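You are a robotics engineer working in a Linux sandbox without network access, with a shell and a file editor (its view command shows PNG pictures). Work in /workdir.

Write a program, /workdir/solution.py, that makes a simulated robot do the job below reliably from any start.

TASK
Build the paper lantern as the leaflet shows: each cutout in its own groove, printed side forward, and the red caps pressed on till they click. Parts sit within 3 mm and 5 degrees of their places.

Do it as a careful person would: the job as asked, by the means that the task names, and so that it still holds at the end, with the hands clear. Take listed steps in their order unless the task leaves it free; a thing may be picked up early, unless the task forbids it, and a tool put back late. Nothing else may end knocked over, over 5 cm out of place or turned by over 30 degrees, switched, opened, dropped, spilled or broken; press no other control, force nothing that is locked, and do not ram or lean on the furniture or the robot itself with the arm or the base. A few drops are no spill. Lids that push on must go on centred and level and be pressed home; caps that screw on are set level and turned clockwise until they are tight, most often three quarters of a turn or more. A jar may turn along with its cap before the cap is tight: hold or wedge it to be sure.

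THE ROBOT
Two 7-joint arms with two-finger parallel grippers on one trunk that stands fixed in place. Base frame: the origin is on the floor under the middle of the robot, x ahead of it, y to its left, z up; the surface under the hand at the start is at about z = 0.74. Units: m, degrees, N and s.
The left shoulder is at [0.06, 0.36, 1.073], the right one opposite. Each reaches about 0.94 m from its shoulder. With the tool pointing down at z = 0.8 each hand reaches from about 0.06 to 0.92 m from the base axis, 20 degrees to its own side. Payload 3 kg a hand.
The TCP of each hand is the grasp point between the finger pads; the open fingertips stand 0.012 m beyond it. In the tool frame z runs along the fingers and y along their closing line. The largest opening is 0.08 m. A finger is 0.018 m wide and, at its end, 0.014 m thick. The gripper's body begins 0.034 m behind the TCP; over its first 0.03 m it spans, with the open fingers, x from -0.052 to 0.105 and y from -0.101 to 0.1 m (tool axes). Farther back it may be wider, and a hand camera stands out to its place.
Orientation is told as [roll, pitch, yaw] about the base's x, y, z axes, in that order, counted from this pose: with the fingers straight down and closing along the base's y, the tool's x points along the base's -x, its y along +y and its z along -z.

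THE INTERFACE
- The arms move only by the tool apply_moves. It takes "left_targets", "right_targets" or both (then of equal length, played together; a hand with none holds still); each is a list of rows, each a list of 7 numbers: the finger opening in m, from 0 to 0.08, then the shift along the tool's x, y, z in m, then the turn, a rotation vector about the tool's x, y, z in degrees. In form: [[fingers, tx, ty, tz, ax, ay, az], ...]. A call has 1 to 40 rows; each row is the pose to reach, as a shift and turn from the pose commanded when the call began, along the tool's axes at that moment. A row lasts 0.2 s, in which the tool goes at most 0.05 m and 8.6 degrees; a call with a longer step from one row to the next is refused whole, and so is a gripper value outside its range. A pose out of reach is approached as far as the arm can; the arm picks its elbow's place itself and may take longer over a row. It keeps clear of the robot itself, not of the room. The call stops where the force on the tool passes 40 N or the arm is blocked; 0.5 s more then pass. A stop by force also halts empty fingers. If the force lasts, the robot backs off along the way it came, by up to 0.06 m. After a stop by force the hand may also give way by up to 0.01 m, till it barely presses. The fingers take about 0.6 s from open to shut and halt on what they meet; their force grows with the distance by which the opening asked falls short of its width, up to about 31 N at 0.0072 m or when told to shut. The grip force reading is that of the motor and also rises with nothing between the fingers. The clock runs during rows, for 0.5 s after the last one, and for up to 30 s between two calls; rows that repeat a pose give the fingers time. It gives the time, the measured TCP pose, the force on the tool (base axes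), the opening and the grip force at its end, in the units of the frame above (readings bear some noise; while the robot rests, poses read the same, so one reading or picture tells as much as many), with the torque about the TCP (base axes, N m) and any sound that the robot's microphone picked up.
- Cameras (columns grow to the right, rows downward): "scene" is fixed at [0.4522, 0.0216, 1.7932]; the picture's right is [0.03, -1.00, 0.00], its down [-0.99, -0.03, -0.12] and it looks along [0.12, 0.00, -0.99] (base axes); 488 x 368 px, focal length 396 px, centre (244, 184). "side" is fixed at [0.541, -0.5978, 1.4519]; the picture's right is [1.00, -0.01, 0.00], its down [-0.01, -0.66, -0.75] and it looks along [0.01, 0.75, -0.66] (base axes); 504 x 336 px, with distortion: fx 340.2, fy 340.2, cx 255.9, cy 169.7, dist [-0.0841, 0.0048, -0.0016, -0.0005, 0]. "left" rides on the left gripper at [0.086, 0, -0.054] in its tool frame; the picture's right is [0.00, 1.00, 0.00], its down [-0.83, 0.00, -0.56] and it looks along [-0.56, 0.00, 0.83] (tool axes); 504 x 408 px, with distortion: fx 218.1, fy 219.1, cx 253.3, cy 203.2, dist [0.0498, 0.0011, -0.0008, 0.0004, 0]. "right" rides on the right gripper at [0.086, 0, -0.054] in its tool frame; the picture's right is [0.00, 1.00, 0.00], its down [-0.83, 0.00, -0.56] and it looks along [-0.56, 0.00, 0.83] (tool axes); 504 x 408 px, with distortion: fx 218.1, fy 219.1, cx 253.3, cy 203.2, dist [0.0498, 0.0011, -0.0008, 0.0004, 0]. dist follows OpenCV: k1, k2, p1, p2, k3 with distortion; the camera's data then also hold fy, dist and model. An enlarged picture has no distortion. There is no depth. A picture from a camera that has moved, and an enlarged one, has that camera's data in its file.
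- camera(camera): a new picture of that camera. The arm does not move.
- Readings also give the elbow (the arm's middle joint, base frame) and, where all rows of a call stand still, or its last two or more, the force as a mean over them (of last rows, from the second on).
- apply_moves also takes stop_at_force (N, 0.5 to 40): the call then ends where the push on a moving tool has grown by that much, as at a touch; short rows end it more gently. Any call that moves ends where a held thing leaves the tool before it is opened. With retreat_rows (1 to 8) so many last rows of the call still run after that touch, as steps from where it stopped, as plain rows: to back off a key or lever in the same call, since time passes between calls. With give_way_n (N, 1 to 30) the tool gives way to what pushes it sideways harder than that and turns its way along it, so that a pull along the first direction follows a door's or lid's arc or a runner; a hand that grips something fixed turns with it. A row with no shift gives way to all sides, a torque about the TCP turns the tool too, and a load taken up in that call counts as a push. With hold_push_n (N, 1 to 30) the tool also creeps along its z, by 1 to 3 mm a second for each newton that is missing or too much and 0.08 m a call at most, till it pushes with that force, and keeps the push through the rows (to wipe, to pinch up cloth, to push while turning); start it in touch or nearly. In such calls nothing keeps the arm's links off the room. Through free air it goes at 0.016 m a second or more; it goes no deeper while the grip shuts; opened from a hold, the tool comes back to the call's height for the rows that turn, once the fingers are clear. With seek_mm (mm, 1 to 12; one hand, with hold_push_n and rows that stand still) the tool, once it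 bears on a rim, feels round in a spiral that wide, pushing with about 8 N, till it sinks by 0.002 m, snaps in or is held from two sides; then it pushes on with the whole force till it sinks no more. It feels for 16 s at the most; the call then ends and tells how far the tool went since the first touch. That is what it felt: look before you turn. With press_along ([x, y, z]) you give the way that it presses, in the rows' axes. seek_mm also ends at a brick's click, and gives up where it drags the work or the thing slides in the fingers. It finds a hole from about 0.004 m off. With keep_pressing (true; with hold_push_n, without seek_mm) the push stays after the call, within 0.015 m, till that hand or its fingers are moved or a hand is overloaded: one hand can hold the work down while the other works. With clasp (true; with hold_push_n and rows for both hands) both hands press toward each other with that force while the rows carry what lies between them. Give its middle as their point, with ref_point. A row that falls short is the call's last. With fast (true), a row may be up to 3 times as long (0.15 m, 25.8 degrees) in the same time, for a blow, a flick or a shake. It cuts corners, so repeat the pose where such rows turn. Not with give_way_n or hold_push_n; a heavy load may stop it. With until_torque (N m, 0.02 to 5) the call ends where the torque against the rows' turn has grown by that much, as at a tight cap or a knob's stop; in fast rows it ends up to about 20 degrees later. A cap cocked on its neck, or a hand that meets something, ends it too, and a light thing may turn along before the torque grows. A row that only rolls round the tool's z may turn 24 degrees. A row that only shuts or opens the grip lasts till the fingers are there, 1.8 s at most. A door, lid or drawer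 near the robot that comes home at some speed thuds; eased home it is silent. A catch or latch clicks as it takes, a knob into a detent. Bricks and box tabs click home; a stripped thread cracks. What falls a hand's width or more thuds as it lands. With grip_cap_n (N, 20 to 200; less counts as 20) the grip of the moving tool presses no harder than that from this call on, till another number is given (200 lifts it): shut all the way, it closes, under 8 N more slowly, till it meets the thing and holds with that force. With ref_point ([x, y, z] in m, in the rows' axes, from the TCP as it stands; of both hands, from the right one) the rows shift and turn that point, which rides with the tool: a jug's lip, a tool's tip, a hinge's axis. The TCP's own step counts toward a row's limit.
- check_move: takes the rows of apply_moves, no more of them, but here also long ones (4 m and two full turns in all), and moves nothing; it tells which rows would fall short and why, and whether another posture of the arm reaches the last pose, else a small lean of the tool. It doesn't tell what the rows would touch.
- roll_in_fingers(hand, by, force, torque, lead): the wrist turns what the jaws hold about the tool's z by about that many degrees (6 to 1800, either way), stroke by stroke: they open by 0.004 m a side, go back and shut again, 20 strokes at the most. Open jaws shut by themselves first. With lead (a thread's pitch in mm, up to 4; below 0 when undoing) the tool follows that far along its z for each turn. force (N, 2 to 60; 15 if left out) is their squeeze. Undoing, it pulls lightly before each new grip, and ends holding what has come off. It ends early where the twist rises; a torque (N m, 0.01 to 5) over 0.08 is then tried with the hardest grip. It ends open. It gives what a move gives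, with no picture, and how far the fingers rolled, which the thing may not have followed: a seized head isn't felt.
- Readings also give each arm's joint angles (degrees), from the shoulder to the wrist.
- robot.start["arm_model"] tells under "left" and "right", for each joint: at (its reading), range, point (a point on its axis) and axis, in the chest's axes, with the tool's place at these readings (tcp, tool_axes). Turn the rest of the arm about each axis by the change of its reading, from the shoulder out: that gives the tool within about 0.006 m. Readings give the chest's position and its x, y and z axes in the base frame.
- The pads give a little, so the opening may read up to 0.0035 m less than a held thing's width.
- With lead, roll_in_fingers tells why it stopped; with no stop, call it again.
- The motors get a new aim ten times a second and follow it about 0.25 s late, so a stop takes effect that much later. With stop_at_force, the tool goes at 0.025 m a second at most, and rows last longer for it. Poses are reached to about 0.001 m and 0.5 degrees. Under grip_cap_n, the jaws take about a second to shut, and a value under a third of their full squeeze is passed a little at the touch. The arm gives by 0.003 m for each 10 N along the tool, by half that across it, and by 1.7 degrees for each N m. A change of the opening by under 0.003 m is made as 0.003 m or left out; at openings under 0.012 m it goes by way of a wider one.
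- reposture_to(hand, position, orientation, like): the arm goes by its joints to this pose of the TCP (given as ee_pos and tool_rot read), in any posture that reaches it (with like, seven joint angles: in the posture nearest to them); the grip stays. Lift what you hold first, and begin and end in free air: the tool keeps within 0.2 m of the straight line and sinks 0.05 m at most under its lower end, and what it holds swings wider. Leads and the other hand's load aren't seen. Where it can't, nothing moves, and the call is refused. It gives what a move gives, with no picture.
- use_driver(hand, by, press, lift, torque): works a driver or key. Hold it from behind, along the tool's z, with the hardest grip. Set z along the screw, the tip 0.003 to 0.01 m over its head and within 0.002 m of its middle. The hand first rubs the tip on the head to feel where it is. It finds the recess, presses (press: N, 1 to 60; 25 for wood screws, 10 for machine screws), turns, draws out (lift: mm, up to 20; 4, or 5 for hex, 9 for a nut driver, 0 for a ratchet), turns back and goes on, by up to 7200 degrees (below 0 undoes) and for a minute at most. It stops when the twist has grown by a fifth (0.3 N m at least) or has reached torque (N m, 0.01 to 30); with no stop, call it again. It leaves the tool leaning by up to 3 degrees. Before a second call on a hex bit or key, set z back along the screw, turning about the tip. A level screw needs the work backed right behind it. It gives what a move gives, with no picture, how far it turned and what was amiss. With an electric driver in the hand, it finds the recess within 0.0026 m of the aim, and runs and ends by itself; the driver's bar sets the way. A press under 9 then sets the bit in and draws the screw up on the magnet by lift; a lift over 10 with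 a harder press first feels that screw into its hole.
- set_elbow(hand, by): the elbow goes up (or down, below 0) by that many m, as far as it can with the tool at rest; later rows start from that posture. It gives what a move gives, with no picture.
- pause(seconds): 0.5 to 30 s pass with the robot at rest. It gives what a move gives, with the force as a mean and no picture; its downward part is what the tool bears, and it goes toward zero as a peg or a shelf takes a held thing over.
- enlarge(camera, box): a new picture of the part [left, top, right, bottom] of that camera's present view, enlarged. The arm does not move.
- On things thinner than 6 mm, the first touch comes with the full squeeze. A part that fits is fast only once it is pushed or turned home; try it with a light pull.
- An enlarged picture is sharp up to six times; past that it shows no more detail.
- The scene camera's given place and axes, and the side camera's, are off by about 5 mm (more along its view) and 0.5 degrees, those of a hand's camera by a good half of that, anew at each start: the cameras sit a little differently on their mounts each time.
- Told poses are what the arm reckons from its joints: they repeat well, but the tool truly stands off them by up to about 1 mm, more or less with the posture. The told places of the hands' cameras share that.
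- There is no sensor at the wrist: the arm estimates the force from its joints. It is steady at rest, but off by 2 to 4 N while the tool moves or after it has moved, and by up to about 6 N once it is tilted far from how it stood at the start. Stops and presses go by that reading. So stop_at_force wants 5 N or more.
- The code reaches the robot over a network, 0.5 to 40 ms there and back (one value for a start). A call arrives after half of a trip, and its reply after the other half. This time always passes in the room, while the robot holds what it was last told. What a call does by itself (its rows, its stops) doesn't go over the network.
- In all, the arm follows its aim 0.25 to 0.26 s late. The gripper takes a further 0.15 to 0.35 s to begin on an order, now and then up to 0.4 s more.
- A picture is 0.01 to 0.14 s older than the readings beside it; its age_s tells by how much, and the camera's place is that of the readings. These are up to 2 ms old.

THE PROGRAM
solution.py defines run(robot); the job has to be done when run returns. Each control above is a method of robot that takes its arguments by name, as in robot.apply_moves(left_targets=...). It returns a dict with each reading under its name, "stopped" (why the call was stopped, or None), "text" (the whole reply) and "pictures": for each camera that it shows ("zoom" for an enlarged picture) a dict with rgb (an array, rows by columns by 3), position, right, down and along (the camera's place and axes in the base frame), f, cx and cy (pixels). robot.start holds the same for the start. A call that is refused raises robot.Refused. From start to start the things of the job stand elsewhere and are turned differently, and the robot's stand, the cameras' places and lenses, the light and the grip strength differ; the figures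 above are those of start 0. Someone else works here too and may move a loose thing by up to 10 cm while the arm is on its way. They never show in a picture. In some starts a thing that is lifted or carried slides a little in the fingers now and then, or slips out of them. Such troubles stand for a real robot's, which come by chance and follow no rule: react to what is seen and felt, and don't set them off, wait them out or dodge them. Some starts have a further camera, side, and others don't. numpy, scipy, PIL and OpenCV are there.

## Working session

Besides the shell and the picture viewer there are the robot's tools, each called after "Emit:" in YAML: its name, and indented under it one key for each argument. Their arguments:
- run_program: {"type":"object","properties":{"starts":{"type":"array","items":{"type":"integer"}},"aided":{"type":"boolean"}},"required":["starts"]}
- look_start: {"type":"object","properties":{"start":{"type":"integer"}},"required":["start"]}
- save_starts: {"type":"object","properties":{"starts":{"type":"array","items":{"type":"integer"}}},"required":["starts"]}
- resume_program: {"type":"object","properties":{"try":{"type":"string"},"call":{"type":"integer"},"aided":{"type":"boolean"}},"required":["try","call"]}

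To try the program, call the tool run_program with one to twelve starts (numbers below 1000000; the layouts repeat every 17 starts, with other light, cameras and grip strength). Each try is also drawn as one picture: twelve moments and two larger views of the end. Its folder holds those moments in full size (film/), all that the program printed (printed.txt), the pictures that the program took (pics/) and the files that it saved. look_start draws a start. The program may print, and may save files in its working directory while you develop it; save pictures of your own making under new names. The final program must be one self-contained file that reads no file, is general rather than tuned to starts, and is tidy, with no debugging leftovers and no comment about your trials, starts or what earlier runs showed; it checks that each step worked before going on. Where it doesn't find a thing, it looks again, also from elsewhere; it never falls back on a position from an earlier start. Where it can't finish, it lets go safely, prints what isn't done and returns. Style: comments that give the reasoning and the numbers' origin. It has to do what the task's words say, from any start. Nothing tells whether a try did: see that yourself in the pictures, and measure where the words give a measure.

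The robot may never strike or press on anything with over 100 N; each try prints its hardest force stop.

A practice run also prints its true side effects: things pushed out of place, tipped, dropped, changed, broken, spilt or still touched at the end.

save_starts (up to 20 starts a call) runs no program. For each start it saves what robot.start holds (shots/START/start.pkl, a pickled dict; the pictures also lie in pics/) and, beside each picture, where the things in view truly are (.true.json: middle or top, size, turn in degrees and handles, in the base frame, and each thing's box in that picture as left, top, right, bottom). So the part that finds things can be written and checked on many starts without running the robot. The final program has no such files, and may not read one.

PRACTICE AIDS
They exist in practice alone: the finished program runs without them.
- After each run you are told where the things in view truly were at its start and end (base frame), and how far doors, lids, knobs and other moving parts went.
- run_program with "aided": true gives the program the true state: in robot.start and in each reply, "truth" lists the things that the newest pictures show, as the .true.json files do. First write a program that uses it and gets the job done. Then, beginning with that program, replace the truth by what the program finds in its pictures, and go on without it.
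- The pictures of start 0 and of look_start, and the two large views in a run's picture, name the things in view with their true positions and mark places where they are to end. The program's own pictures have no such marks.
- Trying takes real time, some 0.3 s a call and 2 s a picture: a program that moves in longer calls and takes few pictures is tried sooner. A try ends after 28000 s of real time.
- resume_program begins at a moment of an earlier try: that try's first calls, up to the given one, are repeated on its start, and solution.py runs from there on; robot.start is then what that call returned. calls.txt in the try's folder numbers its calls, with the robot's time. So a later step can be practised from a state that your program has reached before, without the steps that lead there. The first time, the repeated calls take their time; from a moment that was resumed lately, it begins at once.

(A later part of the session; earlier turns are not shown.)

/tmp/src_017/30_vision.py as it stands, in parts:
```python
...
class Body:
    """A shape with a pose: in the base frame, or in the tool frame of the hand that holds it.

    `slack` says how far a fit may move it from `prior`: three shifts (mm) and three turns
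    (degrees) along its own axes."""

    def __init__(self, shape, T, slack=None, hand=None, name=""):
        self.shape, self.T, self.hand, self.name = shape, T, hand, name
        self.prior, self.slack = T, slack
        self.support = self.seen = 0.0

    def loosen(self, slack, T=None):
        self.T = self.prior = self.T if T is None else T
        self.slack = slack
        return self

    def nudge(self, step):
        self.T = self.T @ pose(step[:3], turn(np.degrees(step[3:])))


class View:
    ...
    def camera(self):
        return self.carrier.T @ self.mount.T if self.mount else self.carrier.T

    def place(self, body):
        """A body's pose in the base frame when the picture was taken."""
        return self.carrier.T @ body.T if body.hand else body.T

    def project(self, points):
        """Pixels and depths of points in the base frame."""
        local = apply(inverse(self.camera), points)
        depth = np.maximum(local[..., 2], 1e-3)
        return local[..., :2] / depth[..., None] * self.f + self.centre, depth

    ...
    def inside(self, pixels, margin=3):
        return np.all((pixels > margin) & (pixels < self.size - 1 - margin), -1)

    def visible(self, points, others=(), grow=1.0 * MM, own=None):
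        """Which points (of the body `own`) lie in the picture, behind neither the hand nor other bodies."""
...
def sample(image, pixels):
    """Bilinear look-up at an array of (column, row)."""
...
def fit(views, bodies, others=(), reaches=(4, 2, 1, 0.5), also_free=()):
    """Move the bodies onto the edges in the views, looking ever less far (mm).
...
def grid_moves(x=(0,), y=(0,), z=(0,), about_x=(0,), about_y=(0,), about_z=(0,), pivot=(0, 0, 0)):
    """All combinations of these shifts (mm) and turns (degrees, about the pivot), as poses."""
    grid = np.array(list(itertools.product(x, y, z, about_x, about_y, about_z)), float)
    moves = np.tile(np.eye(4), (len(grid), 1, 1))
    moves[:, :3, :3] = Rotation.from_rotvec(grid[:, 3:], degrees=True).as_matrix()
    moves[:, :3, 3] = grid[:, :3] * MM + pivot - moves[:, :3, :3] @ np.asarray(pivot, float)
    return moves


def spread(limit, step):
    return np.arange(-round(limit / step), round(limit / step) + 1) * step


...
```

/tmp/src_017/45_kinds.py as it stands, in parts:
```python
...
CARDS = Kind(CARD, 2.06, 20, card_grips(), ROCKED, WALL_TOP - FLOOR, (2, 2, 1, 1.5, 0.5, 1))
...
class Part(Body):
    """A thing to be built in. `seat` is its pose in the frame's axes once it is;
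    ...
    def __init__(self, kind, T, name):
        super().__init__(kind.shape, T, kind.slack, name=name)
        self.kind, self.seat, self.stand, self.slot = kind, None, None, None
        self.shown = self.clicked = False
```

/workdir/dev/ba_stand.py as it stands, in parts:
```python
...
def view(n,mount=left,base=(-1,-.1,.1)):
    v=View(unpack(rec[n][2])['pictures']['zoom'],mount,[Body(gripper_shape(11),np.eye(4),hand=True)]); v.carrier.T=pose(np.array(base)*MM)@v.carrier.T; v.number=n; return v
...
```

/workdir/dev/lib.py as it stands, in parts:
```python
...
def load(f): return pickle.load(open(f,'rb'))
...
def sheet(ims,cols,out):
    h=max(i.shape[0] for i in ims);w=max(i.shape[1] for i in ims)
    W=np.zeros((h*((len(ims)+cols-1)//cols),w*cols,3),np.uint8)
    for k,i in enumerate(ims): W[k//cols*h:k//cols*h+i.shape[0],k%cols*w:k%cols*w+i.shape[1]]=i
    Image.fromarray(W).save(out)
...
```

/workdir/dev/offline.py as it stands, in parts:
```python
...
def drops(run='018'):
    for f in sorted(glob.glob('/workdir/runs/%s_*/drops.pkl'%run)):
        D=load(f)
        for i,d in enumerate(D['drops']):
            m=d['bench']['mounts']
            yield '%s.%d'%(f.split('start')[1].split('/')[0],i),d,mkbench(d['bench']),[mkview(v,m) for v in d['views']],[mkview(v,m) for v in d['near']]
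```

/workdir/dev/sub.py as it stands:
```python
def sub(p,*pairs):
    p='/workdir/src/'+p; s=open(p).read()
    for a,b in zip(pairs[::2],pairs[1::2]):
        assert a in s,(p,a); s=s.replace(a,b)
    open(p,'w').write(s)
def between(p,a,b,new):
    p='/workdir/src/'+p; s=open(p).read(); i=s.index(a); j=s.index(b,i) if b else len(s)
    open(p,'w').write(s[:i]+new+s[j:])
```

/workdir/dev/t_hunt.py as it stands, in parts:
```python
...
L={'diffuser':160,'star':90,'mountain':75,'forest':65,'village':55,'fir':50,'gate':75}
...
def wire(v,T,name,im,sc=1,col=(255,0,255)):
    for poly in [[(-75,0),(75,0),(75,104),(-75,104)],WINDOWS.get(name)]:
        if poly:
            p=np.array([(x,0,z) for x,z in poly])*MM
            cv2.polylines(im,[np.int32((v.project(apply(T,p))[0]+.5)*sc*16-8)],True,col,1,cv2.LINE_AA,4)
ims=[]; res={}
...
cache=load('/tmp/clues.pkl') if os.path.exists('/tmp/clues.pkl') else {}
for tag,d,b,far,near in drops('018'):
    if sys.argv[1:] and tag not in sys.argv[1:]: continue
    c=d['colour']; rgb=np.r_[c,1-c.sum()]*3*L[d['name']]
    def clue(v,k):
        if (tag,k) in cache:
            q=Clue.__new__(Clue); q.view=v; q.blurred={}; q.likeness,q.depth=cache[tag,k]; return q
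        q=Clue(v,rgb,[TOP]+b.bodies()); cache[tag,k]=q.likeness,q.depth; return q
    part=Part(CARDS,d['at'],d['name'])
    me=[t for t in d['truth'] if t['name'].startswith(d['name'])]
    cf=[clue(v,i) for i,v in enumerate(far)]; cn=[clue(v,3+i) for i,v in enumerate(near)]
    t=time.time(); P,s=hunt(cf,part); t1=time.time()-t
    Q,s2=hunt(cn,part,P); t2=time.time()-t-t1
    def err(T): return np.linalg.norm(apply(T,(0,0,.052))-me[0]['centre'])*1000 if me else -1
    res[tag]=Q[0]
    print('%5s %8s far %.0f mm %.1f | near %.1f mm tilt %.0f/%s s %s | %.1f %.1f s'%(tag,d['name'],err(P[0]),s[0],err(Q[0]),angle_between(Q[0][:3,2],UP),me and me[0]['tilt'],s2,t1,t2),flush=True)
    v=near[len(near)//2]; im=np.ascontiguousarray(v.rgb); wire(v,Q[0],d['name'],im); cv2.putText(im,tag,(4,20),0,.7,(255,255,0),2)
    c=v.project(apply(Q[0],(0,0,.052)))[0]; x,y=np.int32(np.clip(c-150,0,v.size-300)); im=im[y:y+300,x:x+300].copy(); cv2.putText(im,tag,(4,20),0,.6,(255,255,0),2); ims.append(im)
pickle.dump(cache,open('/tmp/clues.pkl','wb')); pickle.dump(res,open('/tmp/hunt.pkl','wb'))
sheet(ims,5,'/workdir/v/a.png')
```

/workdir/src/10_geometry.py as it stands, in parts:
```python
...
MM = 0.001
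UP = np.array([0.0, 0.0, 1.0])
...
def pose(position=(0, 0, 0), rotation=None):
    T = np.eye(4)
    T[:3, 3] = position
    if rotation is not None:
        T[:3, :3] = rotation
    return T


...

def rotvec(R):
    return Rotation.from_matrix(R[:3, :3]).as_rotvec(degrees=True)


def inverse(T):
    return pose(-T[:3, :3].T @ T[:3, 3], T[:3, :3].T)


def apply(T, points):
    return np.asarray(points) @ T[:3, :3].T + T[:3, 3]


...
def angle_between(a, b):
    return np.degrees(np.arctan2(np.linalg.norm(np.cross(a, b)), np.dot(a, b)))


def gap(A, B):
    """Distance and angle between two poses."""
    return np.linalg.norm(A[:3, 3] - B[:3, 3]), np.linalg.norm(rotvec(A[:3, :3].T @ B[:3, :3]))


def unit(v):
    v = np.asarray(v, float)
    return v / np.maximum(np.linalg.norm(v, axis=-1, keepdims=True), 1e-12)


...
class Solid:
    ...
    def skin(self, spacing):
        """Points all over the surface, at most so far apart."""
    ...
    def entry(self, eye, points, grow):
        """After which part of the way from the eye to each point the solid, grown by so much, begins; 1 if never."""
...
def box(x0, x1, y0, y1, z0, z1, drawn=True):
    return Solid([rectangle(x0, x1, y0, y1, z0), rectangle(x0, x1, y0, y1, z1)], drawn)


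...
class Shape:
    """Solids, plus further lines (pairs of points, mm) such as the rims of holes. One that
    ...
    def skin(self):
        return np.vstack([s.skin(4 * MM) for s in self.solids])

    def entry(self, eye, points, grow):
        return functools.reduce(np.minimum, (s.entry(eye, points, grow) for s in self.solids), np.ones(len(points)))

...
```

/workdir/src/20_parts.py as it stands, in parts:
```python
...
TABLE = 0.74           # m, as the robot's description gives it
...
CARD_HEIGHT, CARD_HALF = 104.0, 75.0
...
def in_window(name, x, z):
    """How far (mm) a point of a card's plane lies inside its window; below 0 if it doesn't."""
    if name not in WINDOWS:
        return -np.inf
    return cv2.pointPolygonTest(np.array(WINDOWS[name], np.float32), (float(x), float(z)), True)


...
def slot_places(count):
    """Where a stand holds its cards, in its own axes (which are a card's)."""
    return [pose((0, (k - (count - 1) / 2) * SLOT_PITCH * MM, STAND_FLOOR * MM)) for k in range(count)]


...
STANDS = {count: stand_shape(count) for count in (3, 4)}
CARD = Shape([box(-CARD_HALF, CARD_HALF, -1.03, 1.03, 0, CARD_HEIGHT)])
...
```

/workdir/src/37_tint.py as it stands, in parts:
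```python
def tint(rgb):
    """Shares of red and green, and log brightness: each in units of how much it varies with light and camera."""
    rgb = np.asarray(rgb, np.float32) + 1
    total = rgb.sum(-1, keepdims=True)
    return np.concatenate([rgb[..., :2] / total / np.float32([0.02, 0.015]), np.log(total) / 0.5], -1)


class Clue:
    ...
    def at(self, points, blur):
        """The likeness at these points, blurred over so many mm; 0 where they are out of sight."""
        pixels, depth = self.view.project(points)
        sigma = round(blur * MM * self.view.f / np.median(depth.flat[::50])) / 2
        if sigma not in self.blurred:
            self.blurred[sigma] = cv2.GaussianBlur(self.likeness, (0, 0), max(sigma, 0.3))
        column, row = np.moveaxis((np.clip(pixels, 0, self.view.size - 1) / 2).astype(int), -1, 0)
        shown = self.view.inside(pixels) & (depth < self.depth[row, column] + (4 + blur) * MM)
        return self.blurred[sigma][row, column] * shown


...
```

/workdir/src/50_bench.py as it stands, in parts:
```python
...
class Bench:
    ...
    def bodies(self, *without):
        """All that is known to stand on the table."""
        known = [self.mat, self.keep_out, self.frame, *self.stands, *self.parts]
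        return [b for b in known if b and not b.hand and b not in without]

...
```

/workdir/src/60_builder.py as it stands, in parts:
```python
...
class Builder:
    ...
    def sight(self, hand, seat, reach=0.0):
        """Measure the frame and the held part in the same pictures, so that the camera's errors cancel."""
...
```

```bash
cd /workdir; python - <<'E'
import pickle,numpy as np
R=pickle.load(open('runs/022_start3/rec.pkl','rb'))
m=R[0][2]['arm_model']
for s in m:
    if isinstance(m[s],dict):
        for k,v in m[s].items(): print(s,k,v)
    else: print(s,m[s])
for i in (76,77,98,99,100,101):
    o=R[i][2]; print(i,R[i][0],{k:o.get(k) for k in ('right_ee_pos','right_tool_rot','right_joint angles','right_elbow')})
print(R[100][2]['text'][:900])
E
cat dev/reach.py | head -50
```

```text
left at [13.96, 0.64, 5.22, 122.57, -0.02, 56.81, 19.14]
left range [[-164.0, 164.0], [-99.0, 99.0], [-164.0, 164.0], [6.0, 174.0], [-164.0, 164.0], [-33.0, 179.0], [-209.0, 119.0]]
left point [[0.06, 0.36, 0.0], [0.06, 0.36, 0.0], [0.0634, 0.3592, 0.316], [0.1413, 0.332, 0.3151], [0.4874, 0.2115, 0.1738], [0.4874, 0.2115, 0.1738], [0.5705, 0.1825, 0.0668]]
left axis [[0.0, 0.0, -1.0], [0.2413, 0.9705, 0.0], [-0.0108, 0.0027, -0.9999], [0.3286, 0.9445, -0.001], [-0.7901, 0.2755, 0.5476], [0.3287, 0.9444, -0.0008], [0.0005, 0.0007, 1.0]]
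left slides [False, False, False, False, False, False, False]
left tcp [0.5704, 0.1824, -0.0332]
left tool_axes [[-1.0, 0.0008, 0.0005], [0.0008, 1.0, -0.0007], [-0.0005, -0.0007, -1.0]]
right at [1.62, -8.73, 3.43, 128.89, 0.61, 59.83, 4.68]
right range [[-164.0, 164.0], [-99.0, 99.0], [-164.0, 164.0], [6.0, 174.0], [-164.0, 164.0], [-33.0, 179.0], [-209.0, 119.0]]
right point [[0.06, -0.36, 0.0], [0.06, -0.36, 0.0], [0.012, -0.3614, 0.3123], [0.0933, -0.3541, 0.3248], [0.4654, -0.3226, 0.2032], [0.4654, -0.3226, 0.2032], [0.5531, -0.3154, 0.0961]]
right axis [[0.0, 0.0, 1.0], [-0.0283, 0.9996, 0.0], [-0.1518, -0.0043, 0.9884], [-0.0873, 0.9961, -0.0091], [0.8616, 0.071, -0.5026], [-0.082, 0.9966, 0.0001], [-0.0001, 0.0001, -1.0]]
right slides [False, False, False, False, False, False, False]
right tcp [0.5531, -0.3154, -0.0039]
right tool_axes [[-1.0, -0.0005, 0.0001], [-0.0005, 1.0, 0.0001], [-0.0001, 0.0001, -1.0]]
76 apply_moves {'right_ee_pos': [0.372, -0.2291, 0.9237], 'right_tool_rot': [0.0, -0.1, -180.0], 'right_joint angles': [70.6, -32.8, -55.5, 163.7, -40.1, 43.9, -128.9], 'right_elbow': [0.08, -0.507, 1.3639]}
77 apply_moves {'right_ee_pos': [0.3716, -0.2286, 0.7648], 'right_tool_rot': [0.1, 0.2, -180.0], 'right_joint angles': [156.8, -21.2, -149.5, 157.1, -68.7, 11.4, -106.2], 'right_elbow': [0.2419, -0.3929, 1.342]}
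98 camera {'right_ee_pos': None, 'right_tool_rot': None, 'right_joint angles': None, 'right_elbow': None}
99 apply_moves {'right_ee_pos': [0.3396, -0.2704, 0.9241], 'right_tool_rot': [0.2, 0.0, -90.3], 'right_joint angles': [25.1, -31.6, -9.7, 173.8, -8.5, 37.6, 113.8], 'right_elbow': [-0.0211, -0.4129, 1.385]}
100 apply_moves {'right_ee_pos': [0.3416, -0.2701, 0.903], 'right_tool_rot': [-0.4, -0.4, -90.2], 'right_joint angles': [32.3, -26.8, -19.3, 173.6, -16.2, 33.4, 118.9], 'right_elbow': [0.0129, -0.4219, 1.39]}
101 apply_moves {'right_ee_pos': [0.3434, -0.2695, 0.8776], 'right_tool_rot': [-0.4, -0.4, -90.2], 'right_joint angles': [32.7, -19.9, -19.8, 173.8, -15.7, 26.3, 118.4], 'right_elbow': [0.046, -0.4021, 1.3969]}
time_s: 172.2
left_ee_pos: [0.3501, 0.41, 1.1031]
left_tool_rot: [-0.1, 0.0, 0.1]
left_force: [-1.4, -1.8, 0.5]
left_moment: [-0.1, -0.09, -0.06]
left_width: 0.08
left_grasp_force: 0.0
left_joint angles: [-3.8, -49.4, -5.0, 155.9, -3.9, 73.4, -5.8]
left_elbow: [-0.1259, 0.3549, 1.341]
right_ee_pos: [0.3416, -0.2701, 0.903]
right_tool_rot: [-0.4, -0.4, -90.2]
right_force: [0.6, 0.0, 0.5]
right_moment: [0.14, 0.21, 0.18]
right_width: 0.0296
right_grasp_force: 0.0
right_joint angles: [32.3, -26.8, -19.3, 173.6, -16.2, 33.4, 118.9]
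right_elbow: [0.0129, -0.4219, 1.39]
right hand out of reach, approached as far as the arm can: row 1 (row 1: joint 4, 7 at its end (1 is at the shoulder); short by 0.011 m and 0.0 degrees)
right joints allow a turn about the tool's z of: [50.0, -300.0]
chest position: [0.0002, -0.0, 1.0731]
chest axes: [[1.0, 0.0, -0.0001], [0.0, 1.0, 0.0], [0.0001, 0.0, 1.0]]
import json,glob,numpy as np
from scipy.spatial.transform import Rotation as Rot
def rz(a): return Rot.from_euler('z',a,degrees=True).as_matrix()
def truth(s):
    seen={}
    for f in glob.glob(f'/workdir/shots/{s}/pics/*.true.json'):
        for t in json.load(open(f))['things']:
            if 'size' in t: seen[(t['name'],tuple(t['centre']))]=t
    return list(seen.values())
SH={'left':np.array([.06,.36,1.073]),'right':np.array([.06,-.36,1.073])}
def slack(h,p,R):
    v=R.T@(p-0.207*R[:,2]-SH[h]); r=np.hypot(v[0],v[1])
    ang=np.degrees(np.arctan2(-v[1],-v[0]))  # yaw - az
    q7=ang if h=='left' else -ang
    if q7>135: q7-=360
    return 0.7194-np.hypot(r-.088,v[2]), min(119-q7,q7+209)
if __name__=='__main__':
  order=['diffuser','star','mountain','forest','village','fir','gate']
  for s in range(17):
    T=truth(s); F=[t for t in T if t['name']=='lantern frame'][0]
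    Rf=rz(F['yaw']); of=np.array(F['centre'])+Rf@[0,-0.028,0]
    out=[]
    for i,n in enumerate(order):
        C=[t for t in T if t['name'].startswith(n)][0]; Rc=rz(C['yaw'])
        g=of+Rf@[0,0.045-0.015*i,0]
        best=None
        for h in SH:
          for sg in (1,-1):
            for off in (0,.01,-.01,.02,-.02,.03,-.03,.04,-.04,.05,-.05):
              for lean in (0,10,-10,20,30):
                G=np.diag([sg,-sg,-1.])@Rot.from_euler('y',lean,degrees=True).as_matrix()
                a=np.array([*C['centre'][:2],.89])+Rc@[off*sg,0,0]; b=np.array([*g[:2],.98])+Rf@[off*sg,0,0]
                s1,q1=slack(h,a,Rc@G); s2,q2=slack(h,b,Rf@G)
                if min(q1,q2)<8: continue
                cost=abs(off)*100+abs(lean)*.3+max(0,.01-s2)*3000+max(0,.003-s1)*1500
                if best is None or cost<best[0]: best=(cost,h[0],sg,off,lean,round(s1*1000),round(s2*1000))
        if best[0]>0: out.append((n,)+best[1:])
    print(s,F['centre'][:2],F['yaw'],out)
```

```bash
cd /workdir; rm src/37_tint.py; cat > src/47_colour.py <<'E'

# ----------------------------------------------------------------------------------------------
# Finding a part by its colour, however it lies
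# ----------------------------------------------------------------------------------------------

TABLE_TOP = Body(Shape([box(-2000, 3000, -3000, 3000, -50, 0)]), pose((0, 0, TABLE)))


def tint(rgb):
    """Shares of red and green, and log brightness: each in units of how much it varies with light and camera."""
    rgb = np.asarray(rgb, np.float32) + 1
    total = rgb.sum(-1, keepdims=True)
    return np.concatenate([rgb[..., :2] / total / np.float32([0.02, 0.015]), np.log(total) / 0.5], -1)


class Clue:
    """Where a picture (at half its size) has a part's colour rather than that of the known body that
    belongs there: from 1 down to -0.3, so that thin bars survive blurring. 0 tells nothing."""

    def __init__(self, view, colour, bodies):
        self.view, self.blurred = view, {}
        pixels = np.stack(np.meshgrid(*(np.arange(0, n, 2) for n in view.size)), -1)
        size, pixels = pixels.shape[:2], pixels.reshape(-1, 2)
        ends = apply(view.camera, 2 * np.c_[(pixels - view.centre) / view.f, np.ones(len(pixels))])    # 2 m deep
        depths = {}
        for body in [TABLE_TOP, *bodies, *view.blockers]:
            into = inverse(view.place(body))
            way = body.shape.entry(apply(into, view.camera[:3, 3]), apply(into, ends), 0.5 * MM)
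            depths[body] = 2 * way.reshape(size)
        solid = [body for body in depths if body.shape is not CARD]
        self.depth = np.min([depths[body] for body in solid], 0)
        seen, own = tint(view.smooth[::2, ::2]), tint(colour)
        away = np.linalg.norm(seen - own, axis=2)
        # Strong colours vary more. Where the known body looks like the part, the picture tells nothing.
        usual = 2 * (3 + 0.25 * np.linalg.norm((own - tint((1, 1, 1)))[:2])) - away
        telling = np.ones(size)
        for body, depth in depths.items():
            shows = (depth <= self.depth) & (depth < 2)
            if not shows.any():
                continue
            near = ndimage.binary_dilation(shows, iterations=2)
            typical = tint(body.colour) if isinstance(body, Part) else np.median(seen[shows], 0)
            unusual = np.linalg.norm(seen - typical, axis=2)
            if body.shape is CARD:    # it may hide the part, or show it through its window
                telling[near & (unusual < away)] = 0
            else:
                usual[near] = np.minimum(usual, unusual)[near]
                telling[near] = np.clip(telling[near], 0, max(0, np.linalg.norm(typical - own) / 2 - 0.3))
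        self.likeness = (np.clip((usual - away) / 2, -0.3, 1) * telling).astype(np.float32)

    def at(self, points, blur):
        """The likeness at these points, blurred over so many mm; 0 where they are out of sight."""
        pixels, depth = self.view.project(points)
        sigma = round(blur * MM * self.view.f / np.median(depth.flat[::50])) / 2
        if sigma not in self.blurred:
            self.blurred[sigma] = cv2.GaussianBlur(self.likeness, (0, 0), np.clip(sigma, 0.3, 30))
        column, row = np.moveaxis((np.clip(pixels + 1, 0, self.view.size - 1) / 2).astype(int), -1, 0)
        shown = self.view.inside(pixels) & (depth < self.depth[row, column] + (4 + blur) * MM)
        return self.blurred[sigma][row, column] * shown

    def guesses(self, points, count, rng):
        """Random poses with one of these points behind a pixel of the colour, mostly low over what is known there."""
        weight = np.maximum(cv2.blur(self.likeness, (2, 2)), 0).ravel().astype(float) ** 3 + 1e-9
        row, column = np.unravel_index(rng.choice(len(weight), count, p=weight / weight.sum()), self.likeness.shape)
        rays = np.c_[(2 * np.c_[column, row] - self.view.centre) / self.view.f, np.ones(count)]
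        depth = self.depth[row, column] - np.ptp(points, axis=0).max() * rng.random(count) ** 2
        poses = turns_about(Rotation.random(count, rng), np.zeros(3))
        poses[:, :3, 3] = apply(self.view.camera, rays * depth[:, None])
        poses[:, :3, 3] -= np.einsum("nij,nj->ni", poses[:, :3, :3], rng.choice(points, count))
        return poses


def coverage(clues, poses, points, normals, blur):
    """How much of the part's colour its silhouette covers at each pose, less what else it covers."""
    turned = poses[:, :3, :3].transpose(0, 2, 1)
    placed, facing, total = points @ turned + poses[:, None, :3, 3], normals @ turned, 0
    for clue in clues:
        rays = clue.view.camera[:3, 3] - placed
        solid_angle = np.maximum(np.sum(rays * facing, -1), 0) * np.sum(rays * rays, -1) ** -1.5
        total = total + np.mean(clue.at(placed, blur) * solid_angle, 1)
    return total


def hunt(views, part, bodies, likely=()):
    """The poses at which a part best explains its colour in the views, best first and one for each place.

    Many guesses each keep the best of 24 random changes, in ever smaller steps and ever sharper pictures."""
    clues, rng = [Clue(view, part.colour, bodies) for view in views], np.random.default_rng(0)
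    points, normals = part.patches()
    middle, size = part.shape.bounds.mean(0), np.ptp(points, axis=0).max()
    flips = turns_about(Rotation.from_rotvec([*np.eye(3) * 180, (0, 90, 0), (0, -90, 0)], degrees=True), middle)

    def merit(poses, fineness):
        some = rng.permutation(len(points))[:16 * fineness]
        return coverage(clues, poses, points[some], normals[some], size / MM / fineness / 1.5)

    def best_of(poses, fineness, count):
        """No place gets more than a third of them, so that a patch of like colour can't take all."""
        poses = poses[np.argsort(-merit(poses, fineness))][:20 * count]
        centres = poses[:, :3, :3] @ middle + poses[:, :3, 3]
        better_nearby = np.tril(np.linalg.norm(centres - centres[:, None], axis=2) < size / 2, -1).sum(1)
        return poses[better_nearby < count / 3][:count]

    best = np.vstack([clue.guesses(points, 1500, rng) for clue in clues])
    for fineness, count, rounds in ((8, 120, 5), (16, 60, 7), (32, 24, 9), (64, 9, 14)):
        best = best_of(np.vstack([best, np.reshape(likely, (-1, 4, 4))]), fineness, count)
        for _ in range(rounds):
            steps = rng.normal(size=(24 * len(best), 6)) * rng.random((24 * len(best), 1)) / fineness
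            changes = turns_about(Rotation.from_rotvec(3 * steps[:, 3:]), rng.choice(points, len(steps)))
            changes[:, :3, 3] += size * steps[:, :3]
            changes[0::24], changes[1::24] = np.eye(4), rng.choice(flips, len(best))
            tries = np.repeat(best, 24, axis=0) @ changes
            best = tries[24 * np.arange(len(best)) + merit(tries, fineness).reshape(-1, 24).argmax(1)]
    best = best_of(best, 64, 3)
    if part.name == "diffuser":    # it looks the same whichever way it is flipped: take the way nearest to its last
        best = [min([T, *T @ flips[:3]], key=lambda flipped: gap(flipped, part.T)[1]) for T in best]
    return best
E
python - <<'E'
exec(open('dev/sub.py').read())
sub('10_geometry.py','''def rotvec(R):''','''def turns_about(rotations, pivots):
    """Poses that make these rotations about these points."""
    poses = np.tile(np.eye(4), (len(rotations), 1, 1))
    poses[:, :3, :3], poses[:, :3, 3] = rotations.as_matrix(), pivots - rotations.apply(pivots)
    return poses


def rotvec(R):''')
between('30_vision.py','''    moves = np.tile(np.eye(4), (len(grid), 1, 1))''','''    return moves''','''    moves = turns_about(Rotation.from_rotvec(grid[:, 3:], degrees=True), np.array(pivot, float))
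    moves[:, :3, 3] += grid[:, :3] * MM
''')
sub('45_kinds.py','''        self.shown = self.clicked = False
''','''        self.colour, self.rested_at = None, T
        self.shown = self.clicked = False

    def patches(self):
        """Points spread evenly over its surface, and their normals."""
        if self.shape is CARD:
            cells = itertools.product(spread(72.7, 4.55), (-1, 1), np.arange(2.3, CARD_HEIGHT, 4.52))
            points = np.array([(x, y, z) for x, y, z in cells if in_window(self.name, x, z) < 0])
            return points * MM, points * (0, 1, 0)
        spacing = np.ptp(self.shape.bounds, axis=0).max() / 16
        points = np.vstack([s.skin(spacing / 3) for s in self.shape.solids])
        points = points[np.unique(np.round(points / spacing), axis=0, return_index=True)[1]]

        def outside(step):
            return np.min([s.outside(points + step) for s in self.shape.solids], 0)
        slopes = np.stack([outside(step) - outside(-step) for step in np.eye(3) * 0.2 * MM], 1) / (0.4 * MM)
        bare = np.linalg.norm(slopes, axis=1) > 0.6    # not where two of its solids meet
        return points[bare], unit(slopes[bare])
''')
E
grep -n "pivot" src/*.py | grep -v "^src/10\|^src/47"
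python - <<'E'
s=open('/workdir/dev/t_hunt.py').read()
a=s.index('import pickle'); b=s.index('    def err(T)')
s=s[:a]+'''for tag,d,b,far,near in drops('018'):
    if sys.argv[1:] and tag not in sys.argv[1:]: continue
    for p in b.parts:
        p.colour=np.r_[p.colour,1-p.colour.sum()]*3*L[p.name] if p.kind is CARDS else {'tealight':np.array([217,207,188.]),'cap':np.array([125,57,46.]),'roof':np.array([110,79,51.])}[p.name]
    c=d['colour']; part=Part(CARDS,d['at'],d['name']); part.colour=np.r_[c,1-c.sum()]*3*L[d['name']]
    me=[t for t in d['truth'] if t['name'].startswith(d['name'])]
    likely=[s.T@T for s in b.stands for T in slot_places(3 if s.shape is STANDS[3] else 4) if all(gap(s.T@T,p.T)[0]>.01 for p in b.parts)]
    t=time.time(); P=hunt(far,part,b.bodies(),likely); t1=time.time()-t
    Q=hunt(near,part,b.bodies(),likely); t2=time.time()-t-t1
    T0=Q[0]; fit(near,[part.loosen((4,4,4,3,3,3),Q[0])],b.bodies(),(4,2,1,.6)); Q=[part.T]
'''+s[b:]
a=s.index("    print('%5s"); b=s.index("    v=near[len")
s=s[:a]+'''    print('%5s %8s far %s | near %.1f -> %.1f mm sup %.2f/%d tilt %.0f/%s | %.1f %.1f s'%(tag,d['name'],[round(err(T)) for T in P],err(T0),err(Q[0]),part.support,part.seen,angle_between(Q[0][:3,2],UP),me and me[0]['tilt'],t1,t2),flush=True)
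'''+s[b:].replace("pickle.dump(cache,open('/tmp/clues.pkl','wb')); ","")
open('/workdir/dev/t_hunt.py','w').write(s)
E
python dev/t_hunt.py
```

```text
src/30_vision.py:214:def grid_moves(x=(0,), y=(0,), z=(0,), about_x=(0,), about_y=(0,), about_z=(0,), pivot=(0, 0, 0)):
src/30_vision.py:215:    """All combinations of these shifts (mm) and turns (degrees, about the pivot), as poses."""
src/30_vision.py:217:    moves = turns_about(Rotation.from_rotvec(grid[:, 3:], degrees=True), np.array(pivot, float))
  0.0     star far [2, 72, 107] | near 2.0 -> 0.6 mm sup 0.99/254 tilt 2/2 | 6.0 6.2 s
  0.1 mountain far [4, 89, 154] | near 3.1 -> 1.9 mm sup 0.96/258 tilt 0/0 | 7.4 6.8 s
  0.2   forest far [2, 201] | near 1.2 -> 1.3 mm sup 0.94/419 tilt 90/90 | 6.2 6.5 s
  1.0   forest far [1, 110, 545] | near 1.9 -> 0.7 mm sup 0.98/287 tilt 111/111 | 7.8 6.4 s
  1.1  village far [1, 78, 454] | near 0.9 -> 0.8 mm sup 0.83/370 tilt 59/59 | 7.2 7.5 s
  1.2      fir far [3, 221, 267] | near 2.1 -> 0.9 mm sup 0.92/318 tilt 103/103 | 7.4 7.9 s
 10.0 mountain far [4, 159, 160] | near 1.8 -> 1.6 mm sup 0.99/352 tilt 97/97 | 5.8 5.9 s
 10.1   forest far [777, 906, 50] | near 3.2 -> 1.6 mm sup 0.66/285 tilt 52/51 | 7.3 6.3 s
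 10.2  village far [537, 571] | near 2.4 -> 2.1 mm sup 0.98/252 tilt 0/0 | 6.0 6.6 s
 11.0     star far [2, 92, 99] | near 2.0 -> 0.7 mm sup 0.98/163 tilt 90/90 | 6.7 6.4 s
 11.1 mountain far [7, 243] | near 2.9 -> 1.3 mm sup 0.81/301 tilt 39/39 | 6.6 5.7 s
 11.2   forest far [3, 103, 82] | near 1.6 -> 1.0 mm sup 0.92/349 tilt 90/90 | 5.5 5.7 s
 13.0 mountain far [3, 101, 184] | near 2.3 -> 0.9 mm sup 0.83/357 tilt 81/81 | 7.0 5.2 s
 13.1   forest far [878, 891, 965] | near 154.9 -> 153.7 mm sup 0.36/45 tilt 120/22 | 6.2 7.0 s
 13.2  village far [2, 695, 331] | near 224.6 -> 222.5 mm sup 0.26/53 tilt 90/116 | 6.3 7.3 s
 14.0 diffuser far [370, 3, 91] | near 44.5 -> 44.1 mm sup 0.39/303 tilt 88/151 | 7.3 5.7 s
  3.0 diffuser far [486, 586, 21] | near 2.3 -> 0.5 mm sup 0.98/363 tilt 30/30 | 7.3 5.5 s
  3.1     star far [3, 133, 108] | near 2.6 -> 0.7 mm sup 0.71/272 tilt 42/42 | 6.6 6.9 s
  3.2 mountain far [67, 190, 379] | near 229.7 -> 227.8 mm sup 0.33/12 tilt 14/31 | 7.4 7.8 s
  4.0     star far [5, 100, 152] | near 1.9 -> 1.8 mm sup 0.93/442 tilt 90/90 | 6.9 6.9 s
  4.1 mountain far [3, 106, 142] | near 1.6 -> 1.5 mm sup 1.00/300 tilt 103/104 | 5.8 5.8 s
  4.2   forest far [660, 628, 774] | near 1.2 -> 1.9 mm sup 0.96/345 tilt 33/33 | 7.4 7.8 s
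  5.0   forest far [2, 86, 156] | near 1.3 -> 0.9 mm sup 0.96/312 tilt 80/80 | 7.4 6.4 s
  5.1  village far [4, 502, 555] | near 1.7 -> 0.9 mm sup 0.98/252 tilt 0/0 | 7.6 7.4 s
  5.2      fir far [135, 856, 92] | near 0.5 -> 0.6 mm sup 0.82/255 tilt 0/0 | 7.6 6.5 s
```

```bash
cd /workdir; cat > dev/t_clue.py <<'E'
s=open('/workdir/dev/t_hunt.py').read(); exec(s[:s.index("    t=time.time()")]+'''
    for v in near[:3]:
        k=Clue(v,part.colour,b.bodies()); l=k.likeness
        im=np.dstack([np.clip(-l/.3,0,1)*120,np.clip(l,0,1)*255,0*l]).astype(np.uint8)
        ims+=[cv2.resize(v.rgb,l.shape[::-1]),im]
sheet(ims,6,'/workdir/v/a.png')''')
E
python dev/t_clue.py 13.1 13.2 14.0 10.1
```

```text
(no output)
```

View /workdir/v/a.png

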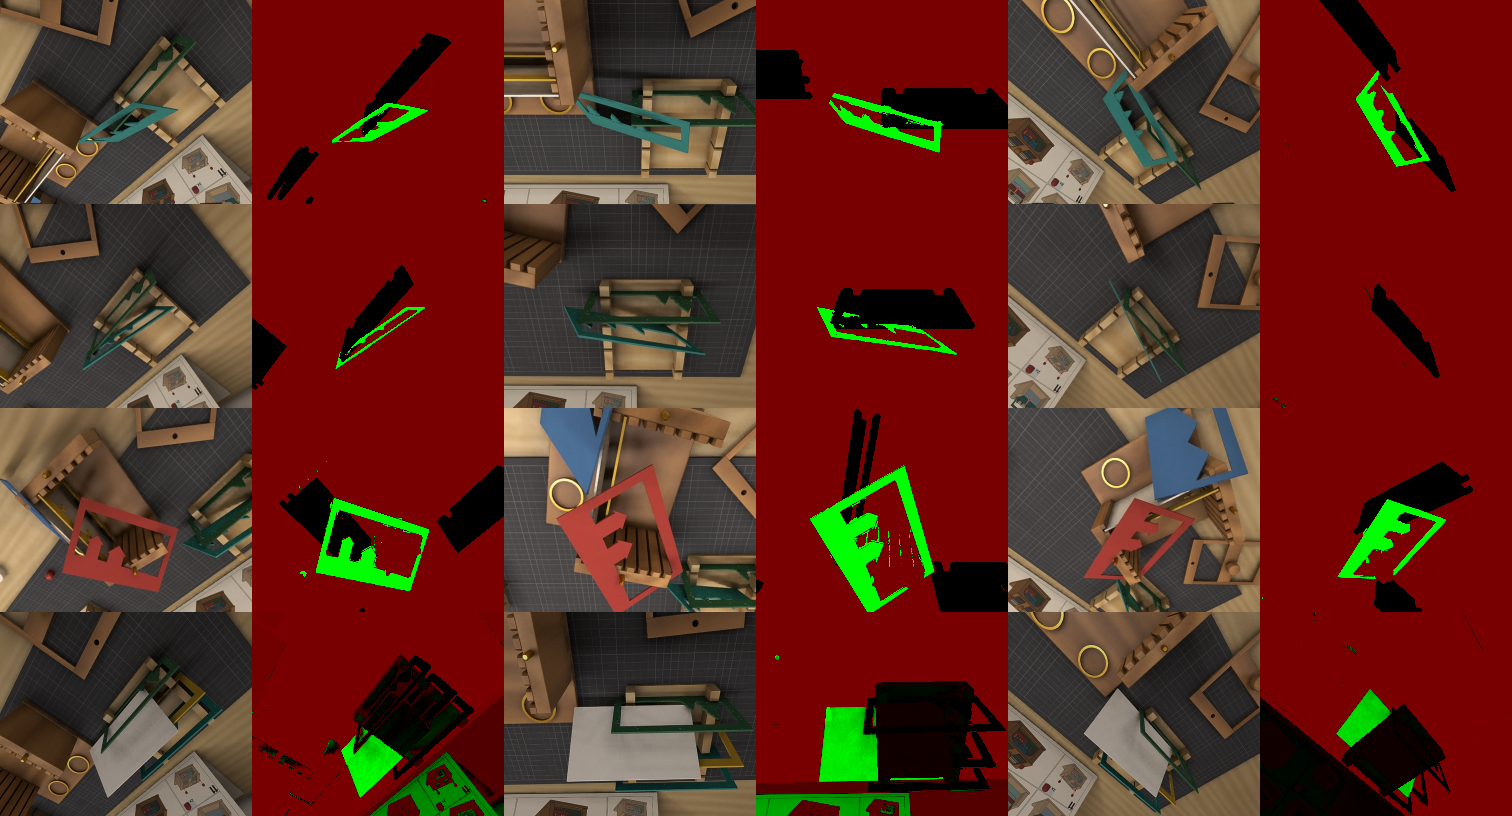

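```bash
cd /workdir; python - <<'E'
exec(open('dev/sub.py').read())
sub('47_colour.py','np.sum(rays * rays, -1) ** -1.5','np.maximum(np.sum(rays * rays, -1), 0.2 ** 2) ** -1.5',
'tint(body.colour) if isinstance(body, Part) else np.median(seen[shows], 0)','np.median(seen[shows], 0) if body.colour is None else tint(body.colour)',
'''class Clue:''','''def colour_in(view, body):
    """A body's usual colour in a picture that shows it freely."""
    points = apply(body.T, body.shape.skin[::3])
    return np.median(sample(view.smooth, view.project(points[view.visible(points, [body], -0.1 * MM)])[0]), 0)


class Clue:''')
sub('30_vision.py','        self.support = self.seen = 0.0\n','        self.support = self.seen = 0.0\n        self.colour = None\n',
', about_z=(0,), pivot=(0, 0, 0)):',', about_z=(0,)):','(degrees, about the pivot)','(degrees)','np.array(pivot, float))','np.zeros(3))')
sub('45_kinds.py','self.colour, self.rested_at = None, T','self.rested_at = T')
s=open('dev/t_hunt.py').read()
s=s.replace("    c=d['colour']; part","    b.keep_out.colour=np.array([170,162,150.]); b.frame.colour=np.array([110,79,51.])\n    for q in b.stands: q.colour=np.array([150,120,80.])\n    c=d['colour']; part")
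open('dev/t_hunt.py','w').write(s)
E
python dev/t_hunt.py 13.1 13.2 14.0 3.0 10.1 0.2 1.1
```

```text
  0.2   forest far [3, 87, 133] | near 1.0 -> 1.3 mm sup 0.94/419 tilt 90/90 | 7.2 6.5 s
  1.1  village far [1, 79, 467] | near 1.4 -> 0.8 mm sup 0.83/370 tilt 59/59 | 7.4 7.9 s
 10.1   forest far [777, 906, 50] | near 4.8 -> 5.1 mm sup 0.43/291 tilt 47/51 | 6.8 7.4 s
 13.1   forest far [878, 891, 965] | near 154.9 -> 153.7 mm sup 0.36/45 tilt 120/22 | 7.1 7.3 s
 13.2  village far [2, 713, 815] | near 0.7 -> 0.8 mm sup 0.88/396 tilt 116/116 | 7.1 7.2 s
 14.0 diffuser far [2, 364, 128] | near 5.9 -> 2.7 mm sup 0.57/368 tilt 31/151 | 7.0 4.9 s
  3.0 diffuser far [491, 526, 571] | near 1.7 -> 0.7 mm sup 0.72/363 tilt 28/30 | 7.7 5.7 s
```

```bash
cd /workdir; python - <<'E'
exec(open('dev/sub.py').read())
sub('47_colour.py','''            self.blurred[sigma] = cv2.GaussianBlur(self.likeness, (0, 0), np.clip(sigma, 0.3, 30))''',
'''            # The more it is blurred, the less the background may count, or a card's thin bars would drown in it.
            self.blurred[sigma] = cv2.GaussianBlur(np.maximum(self.likeness, -0.4 / blur), (0, 0), np.clip(sigma, 0.3, 30))''',
'np.clip((usual - away) / 2, -0.3, 1)','np.clip((usual - away) / 2, -0.5, 1)',
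'''    belongs there: from 1 down to -0.3, so that thin bars survive blurring. 0 tells nothing."""''','''    belongs there: above 0 if so, below if not, and 0 where it can't tell."""''')
E
sed -i 's/(4,2,1,.6))/(6,4,2,1,.6))/' dev/t_hunt.py; python dev/t_hunt.py
```

```text
  0.0     star far [5, 82, 79] | near 3.5 -> 0.6 mm sup 0.99/254 tilt 2/2 | 6.3 6.5 s
  0.1 mountain far [3, 93, 447] | near 2.5 -> 1.9 mm sup 0.97/257 tilt 0/0 | 5.4 4.8 s
  0.2   forest far [2, 75, 192] | near 1.3 -> 1.3 mm sup 0.94/419 tilt 90/90 | 6.4 6.2 s
  1.0   forest far [1, 128, 158] | near 1.2 -> 0.7 mm sup 0.98/287 tilt 111/111 | 5.8 5.6 s
  1.1  village far [2, 78, 113] | near 1.6 -> 0.8 mm sup 0.84/370 tilt 59/59 | 5.2 5.7 s
  1.2      fir far [2, 221, 225] | near 2.1 -> 1.0 mm sup 0.91/318 tilt 103/103 | 6.6 6.5 s
 10.0 mountain far [3, 96, 249] | near 1.0 -> 1.6 mm sup 0.99/352 tilt 97/97 | 4.6 4.3 s
 10.1   forest far [817, 795, 821] | near 57.2 -> 55.0 mm sup 0.65/210 tilt 120/51 | 6.8 6.2 s
 10.2  village far [520, 556] | near 2.5 -> 2.1 mm sup 0.98/252 tilt 0/0 | 6.6 6.5 s
 11.0     star far [4, 99, 89] | near 1.8 -> 0.7 mm sup 0.98/165 tilt 90/90 | 6.6 6.8 s
 11.1 mountain far [5, 209, 101] | near 35.3 -> 33.9 mm sup 0.54/211 tilt 99/39 | 7.2 6.2 s
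 11.2   forest far [3, 120, 913] | near 1.8 -> 1.0 mm sup 0.91/349 tilt 90/90 | 6.0 5.5 s
 13.0 mountain far [1, 158, 224] | near 1.7 -> 0.9 mm sup 0.83/358 tilt 81/81 | 6.4 5.8 s
 13.1   forest far [880, 808, 922] | near 16.4 -> 18.2 mm sup 0.67/303 tilt 167/22 | 6.4 5.9 s
 13.2  village far [1, 76, 665] | near 1.0 -> 0.8 mm sup 0.88/396 tilt 116/116 | 6.8 6.8 s
 14.0 diffuser far [10, 367, 161] | near 2.2 -> 1.8 mm sup 0.72/312 tilt 29/151 | 7.5 4.7 s
  3.0 diffuser far [477, 553, 10] | near 4.1 -> 3.9 mm sup 0.51/372 tilt 27/30 | 7.7 5.3 s
  3.1     star far [3, 89, 97] | near 1.5 -> 0.7 mm sup 0.71/272 tilt 42/42 | 6.6 6.6 s
  3.2 mountain far [23, 172, 281] | near 149.2 -> 151.4 mm sup 0.30/165 tilt 148/31 | 6.9 7.2 s
  4.0     star far [5, 136, 88] | near 2.2 -> 1.8 mm sup 0.93/442 tilt 90/90 | 6.0 6.0 s
  4.1 mountain far [2, 156, 394] | near 2.7 -> 1.5 mm sup 1.00/300 tilt 103/104 | 5.9 6.1 s
  4.2   forest far [646, 731, 256] | near 50.5 -> 47.4 mm sup 0.34/282 tilt 47/33 | 6.2 7.0 s
  5.0   forest far [2, 93, 296] | near 1.3 -> 1.0 mm sup 0.96/312 tilt 80/80 | 6.3 6.6 s
  5.1  village far [3, 501, 535] | near 1.1 -> 0.9 mm sup 0.98/252 tilt 0/0 | 5.8 4.9 s
  5.2      fir far [135, 852, 910] | near 1.3 -> 0.6 mm sup 0.83/255 tilt 0/0 | 5.6 6.0 s
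```

```bash
cd /workdir; python - <<'E'
exec(open('dev/sub.py').read())
between('47_colour.py','    def at(self, points, blur):','    def guesses','''    def coverage(self, poses, points, normals, blur):
        """The likeness, blurred over so many mm, summed over the silhouette of these points at each pose."""
        view = self.view
        local = (inverse(view.camera) @ poses)[:, :3].astype(np.float32)
        x, y, z = placed = np.moveaxis(local[..., :3] @ points.T + local[..., 3:], 1, 0)
        facing = -np.sum(placed * np.moveaxis(local[..., :3] @ normals.T, 1, 0), 0)
        z = np.maximum(z, 0.01)
        sigma = np.clip(round(blur * MM * view.f / np.median(z[:, 0])) / 2, 0.3, 30)
        if (sigma, blur) not in self.blurred:
            # The more it is blurred, the less the background may count, or a card's thin bars would drown in it.
            softened = cv2.GaussianBlur(np.maximum(self.likeness, -0.6 / blur), (0, 0), sigma)
            self.blurred[sigma, blur] = np.dstack([softened, self.depth + (4 + blur) * MM]).astype(np.float32)
        column, row = ((v / z * view.f + float(c)) / 2 for v, c in zip((x, y), view.centre))
        likeness, limit = cv2.split(cv2.remap(self.blurred[sigma, blur], column, row, cv2.INTER_LINEAR))
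        # A patch's area in the picture; held in check close to the camera, where few points would count for all.
        return np.mean(likeness * (z < limit) * np.maximum(facing, 0) / np.maximum(z, 0.2) ** 3, 1)

''')
between('47_colour.py','def coverage(clues','def hunt','')
between('47_colour.py','    Many guesses each','    if part.name ==','''    Many guesses each keep the best of 16 random changes, in ever smaller steps and ever sharper pictures."""
    clues, rng = [Clue(view, part.colour, bodies) for view in views], np.random.default_rng(0)
    points, normals = np.float32(part.patches())
    middle, size = part.shape.bounds.mean(0), np.ptp(points, axis=0).max()
    angles = list(itertools.product(range(0, 360, 45), (0, 180)))
    flips = turns_about(Rotation.from_euler("yz", angles, degrees=True), middle)

    def merit(poses, fineness):
        some = rng.permutation(len(points))[:16 * fineness]
        return sum(clue.coverage(poses, points[some], normals[some], size / MM / fineness / 1.5) for clue in clues)

    def best_of(poses, fineness, count):
        """No place gets more than a third of them, so that a patch of like colour can't take all."""
        poses = poses[np.argsort(-merit(poses, fineness))][:20 * count]
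        centres = poses[:, :3, :3] @ middle + poses[:, :3, 3]
        better_nearby = np.tril(np.linalg.norm(centres - centres[:, None], axis=2) < size / 2, -1).sum(1)
        return poses[better_nearby < count / 3][:count]

    best = np.vstack([clue.guesses(points, 2000, rng) for clue in clues])
    for fineness, count, flipped in ((8, 240, 0), (16, 90, 6), (16, 45, 4), (32, 30, 2), (64, 12, 0), (128, 6, 0)):
        best = best_of(best, fineness, count)
        # The place is often right before the turn is, so the best ones also go on turned over and round.
        best = np.vstack([best, *(T @ flips[1:] for T in best[:flipped]), np.reshape(likely, (-1, 4, 4))])
        for _ in range(12):
            steps = rng.normal(size=(16 * len(best), 6)) * rng.random((16 * len(best), 1)) / fineness
            steps[::16] = 0
            changes = turns_about(Rotation.from_rotvec(3 * steps[:, 3:]), rng.choice(points, len(steps)))
            changes[:, :3, 3] += size * steps[:, :3]
            tries = np.repeat(best, 16, axis=0) @ changes
            best = tries[16 * np.arange(len(best)) + merit(tries, fineness).reshape(-1, 16).argmax(1)]
    best = best_of(best, 128, 3)
''')
sub('47_colour.py','min([T, *T @ flips[:3]], key','min(T @ flips[[0, 1, 8, 9]], key')
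E
python dev/t_hunt.py
```

```text
  0.0     star far [2, 80, 139] | near 1.0 -> 0.6 mm sup 0.99/254 tilt 2/2 | 6.3 6.1 s
  0.1 mountain far [3, 246, 149] | near 2.9 -> 1.9 mm sup 0.97/257 tilt 0/0 | 6.2 6.1 s
  0.2   forest far [2, 94, 91] | near 1.3 -> 1.3 mm sup 0.94/418 tilt 90/90 | 6.5 6.5 s
  1.0   forest far [1, 117, 542] | near 1.5 -> 0.7 mm sup 0.97/287 tilt 111/111 | 5.9 6.3 s
  1.1  village far [1, 496, 421] | near 1.1 -> 0.8 mm sup 0.83/371 tilt 59/59 | 7.1 6.0 s
  1.2      fir far [2, 221, 732] | near 1.3 -> 1.0 mm sup 0.90/318 tilt 103/103 | 6.0 7.1 s
 10.0 mountain far [2, 180, 157] | near 1.2 -> 1.6 mm sup 0.99/352 tilt 97/97 | 6.5 6.1 s
 10.1   forest far [823, 906, 808] | near 58.0 -> 56.5 mm sup 0.61/194 tilt 119/51 | 7.2 7.0 s
 10.2  village far [553, 583, 592] | near 2.7 -> 2.1 mm sup 0.98/252 tilt 0/0 | 7.2 7.3 s
 11.0     star far [3, 88, 108] | near 1.0 -> 0.7 mm sup 0.98/167 tilt 90/90 | 6.8 6.4 s
 11.1 mountain far [11, 127, 226] | near 1.8 -> 1.3 mm sup 0.81/301 tilt 39/39 | 6.4 6.1 s
 11.2   forest far [2, 854, 919] | near 1.7 -> 1.0 mm sup 0.91/349 tilt 90/90 | 7.1 5.8 s
 13.0 mountain far [3, 90, 203] | near 1.8 -> 0.9 mm sup 0.82/358 tilt 81/81 | 5.3 5.8 s
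 13.1   forest far [855, 5, 421] | near 1.6 -> 2.0 mm sup 0.98/260 tilt 22/22 | 6.7 5.6 s
 13.2  village far [2, 710, 761] | near 1.1 -> 0.8 mm sup 0.88/396 tilt 116/116 | 6.5 6.7 s
 14.0 diffuser far [364, 3] | near 3.2 -> 1.8 mm sup 0.72/312 tilt 29/151 | 6.3 5.0 s
  3.0 diffuser far [508, 604, 275] | near 1.9 -> 0.5 mm sup 0.98/363 tilt 30/30 | 6.8 6.3 s
  3.1     star far [2, 98, 125] | near 1.6 -> 0.7 mm sup 0.71/272 tilt 42/42 | 6.5 6.8 s
  3.2 mountain far [16, 124, 172] | near 169.6 -> 174.7 mm sup 0.29/131 tilt 146/31 | 6.8 7.3 s
  4.0     star far [5, 84, 92] | near 2.0 -> 1.8 mm sup 0.93/442 tilt 90/90 | 6.2 6.0 s
  4.1 mountain far [3, 179, 206] | near 1.5 -> 1.5 mm sup 1.00/300 tilt 103/104 | 6.6 6.4 s
  4.2   forest far [655, 766, 678] | near 38.6 -> 37.2 mm sup 0.37/278 tilt 36/33 | 6.9 7.0 s
  5.0   forest far [3, 92, 128] | near 1.2 -> 1.0 mm sup 0.96/312 tilt 80/80 | 6.9 6.1 s
  5.1  village far [501, 543, 591] | near 1.1 -> 0.9 mm sup 0.98/252 tilt 0/0 | 6.9 6.4 s
  5.2      fir far [851, 824, 838] | near 0.5 -> 0.6 mm sup 0.83/255 tilt 0/0 | 7.4 6.5 s
```

```bash
cd /workdir; cat > dev/t_dbg.py <<'E'
s=open('/workdir/dev/t_hunt.py').read(); exec(s[:s.index("    t=time.time()")]+'''
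    clues=[Clue(v,part.colour,b.bodies()) for v in near]; pts,nr=np.float32(part.patches())
    _rng=np.random.default_rng; out=[]
    for seed in range(4):
        np.random.default_rng=lambda s,seed=seed:_rng(seed)
        T=hunt(near,part,b.bodies(),likely)[0]; out.append(T)
        print(tag,seed,np.linalg.norm(apply(T,(0,0,.052))-me[0]['centre'])*1000,[[round(float(c.coverage(T[None],pts,nr,bl)[0]),2) for c in clues] for bl in (12,6,3,.8)])
    np.random.default_rng=_rng
    for v,k in zip(near,clues):
        l=cv2.resize(k.likeness,tuple(v.size)); im=(v.rgb*.6+np.dstack([0*l,np.clip(l,0,1)*100,0*l])).astype(np.uint8)
        for T,c in zip(out,[(255,0,255),(255,255,0),(0,255,255),(255,255,255)]): wire(v,T,d['name'],im,1,c)
        ims.append(im)
sheet(ims,3,'/workdir/v/a.png')''')
E
python dev/t_dbg.py 10.1 4.2
```

```text
10.1 0 57.97525185060042 [[0.79, 0.9, 1.05], [0.84, 1.05, 1.15], [0.81, 1.1, 1.15], [0.62, 1.08, 0.95]]
10.1 1 57.638392811531645 [[0.77, 0.9, 1.05], [0.82, 1.06, 1.16], [0.78, 1.11, 1.18], [0.57, 1.06, 1.0]]
10.1 2 58.901682080430064 [[0.79, 0.9, 1.06], [0.84, 1.04, 1.16], [0.81, 1.1, 1.15], [0.6, 1.08, 0.95]]
10.1 3 57.8730702411042 [[0.74, 0.9, 1.1], [0.84, 1.01, 1.19], [0.8, 1.07, 1.16], [0.63, 1.03, 0.97]]
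4.2 0 38.55313392727195 [[1.66, 1.79, 0.31], [1.8, 1.98, 0.24], [1.73, 1.98, -0.05], [1.23, 1.77, -0.95]]
4.2 1 45.20001959600356 [[1.64, 1.75, 0.25], [1.78, 1.91, 0.16], [1.76, 1.91, -0.1], [1.34, 1.62, -0.9]]
4.2 2 34.39912685799195 [[1.6, 1.72, 0.31], [1.78, 1.87, 0.24], [1.74, 1.87, -0.03], [1.36, 1.63, -0.89]]
4.2 3 52.83748257668076 [[1.23, 1.2, 0.31], [1.49, 1.58, 0.3], [1.58, 1.8, 0.06], [1.52, 1.88, -0.7]]
```

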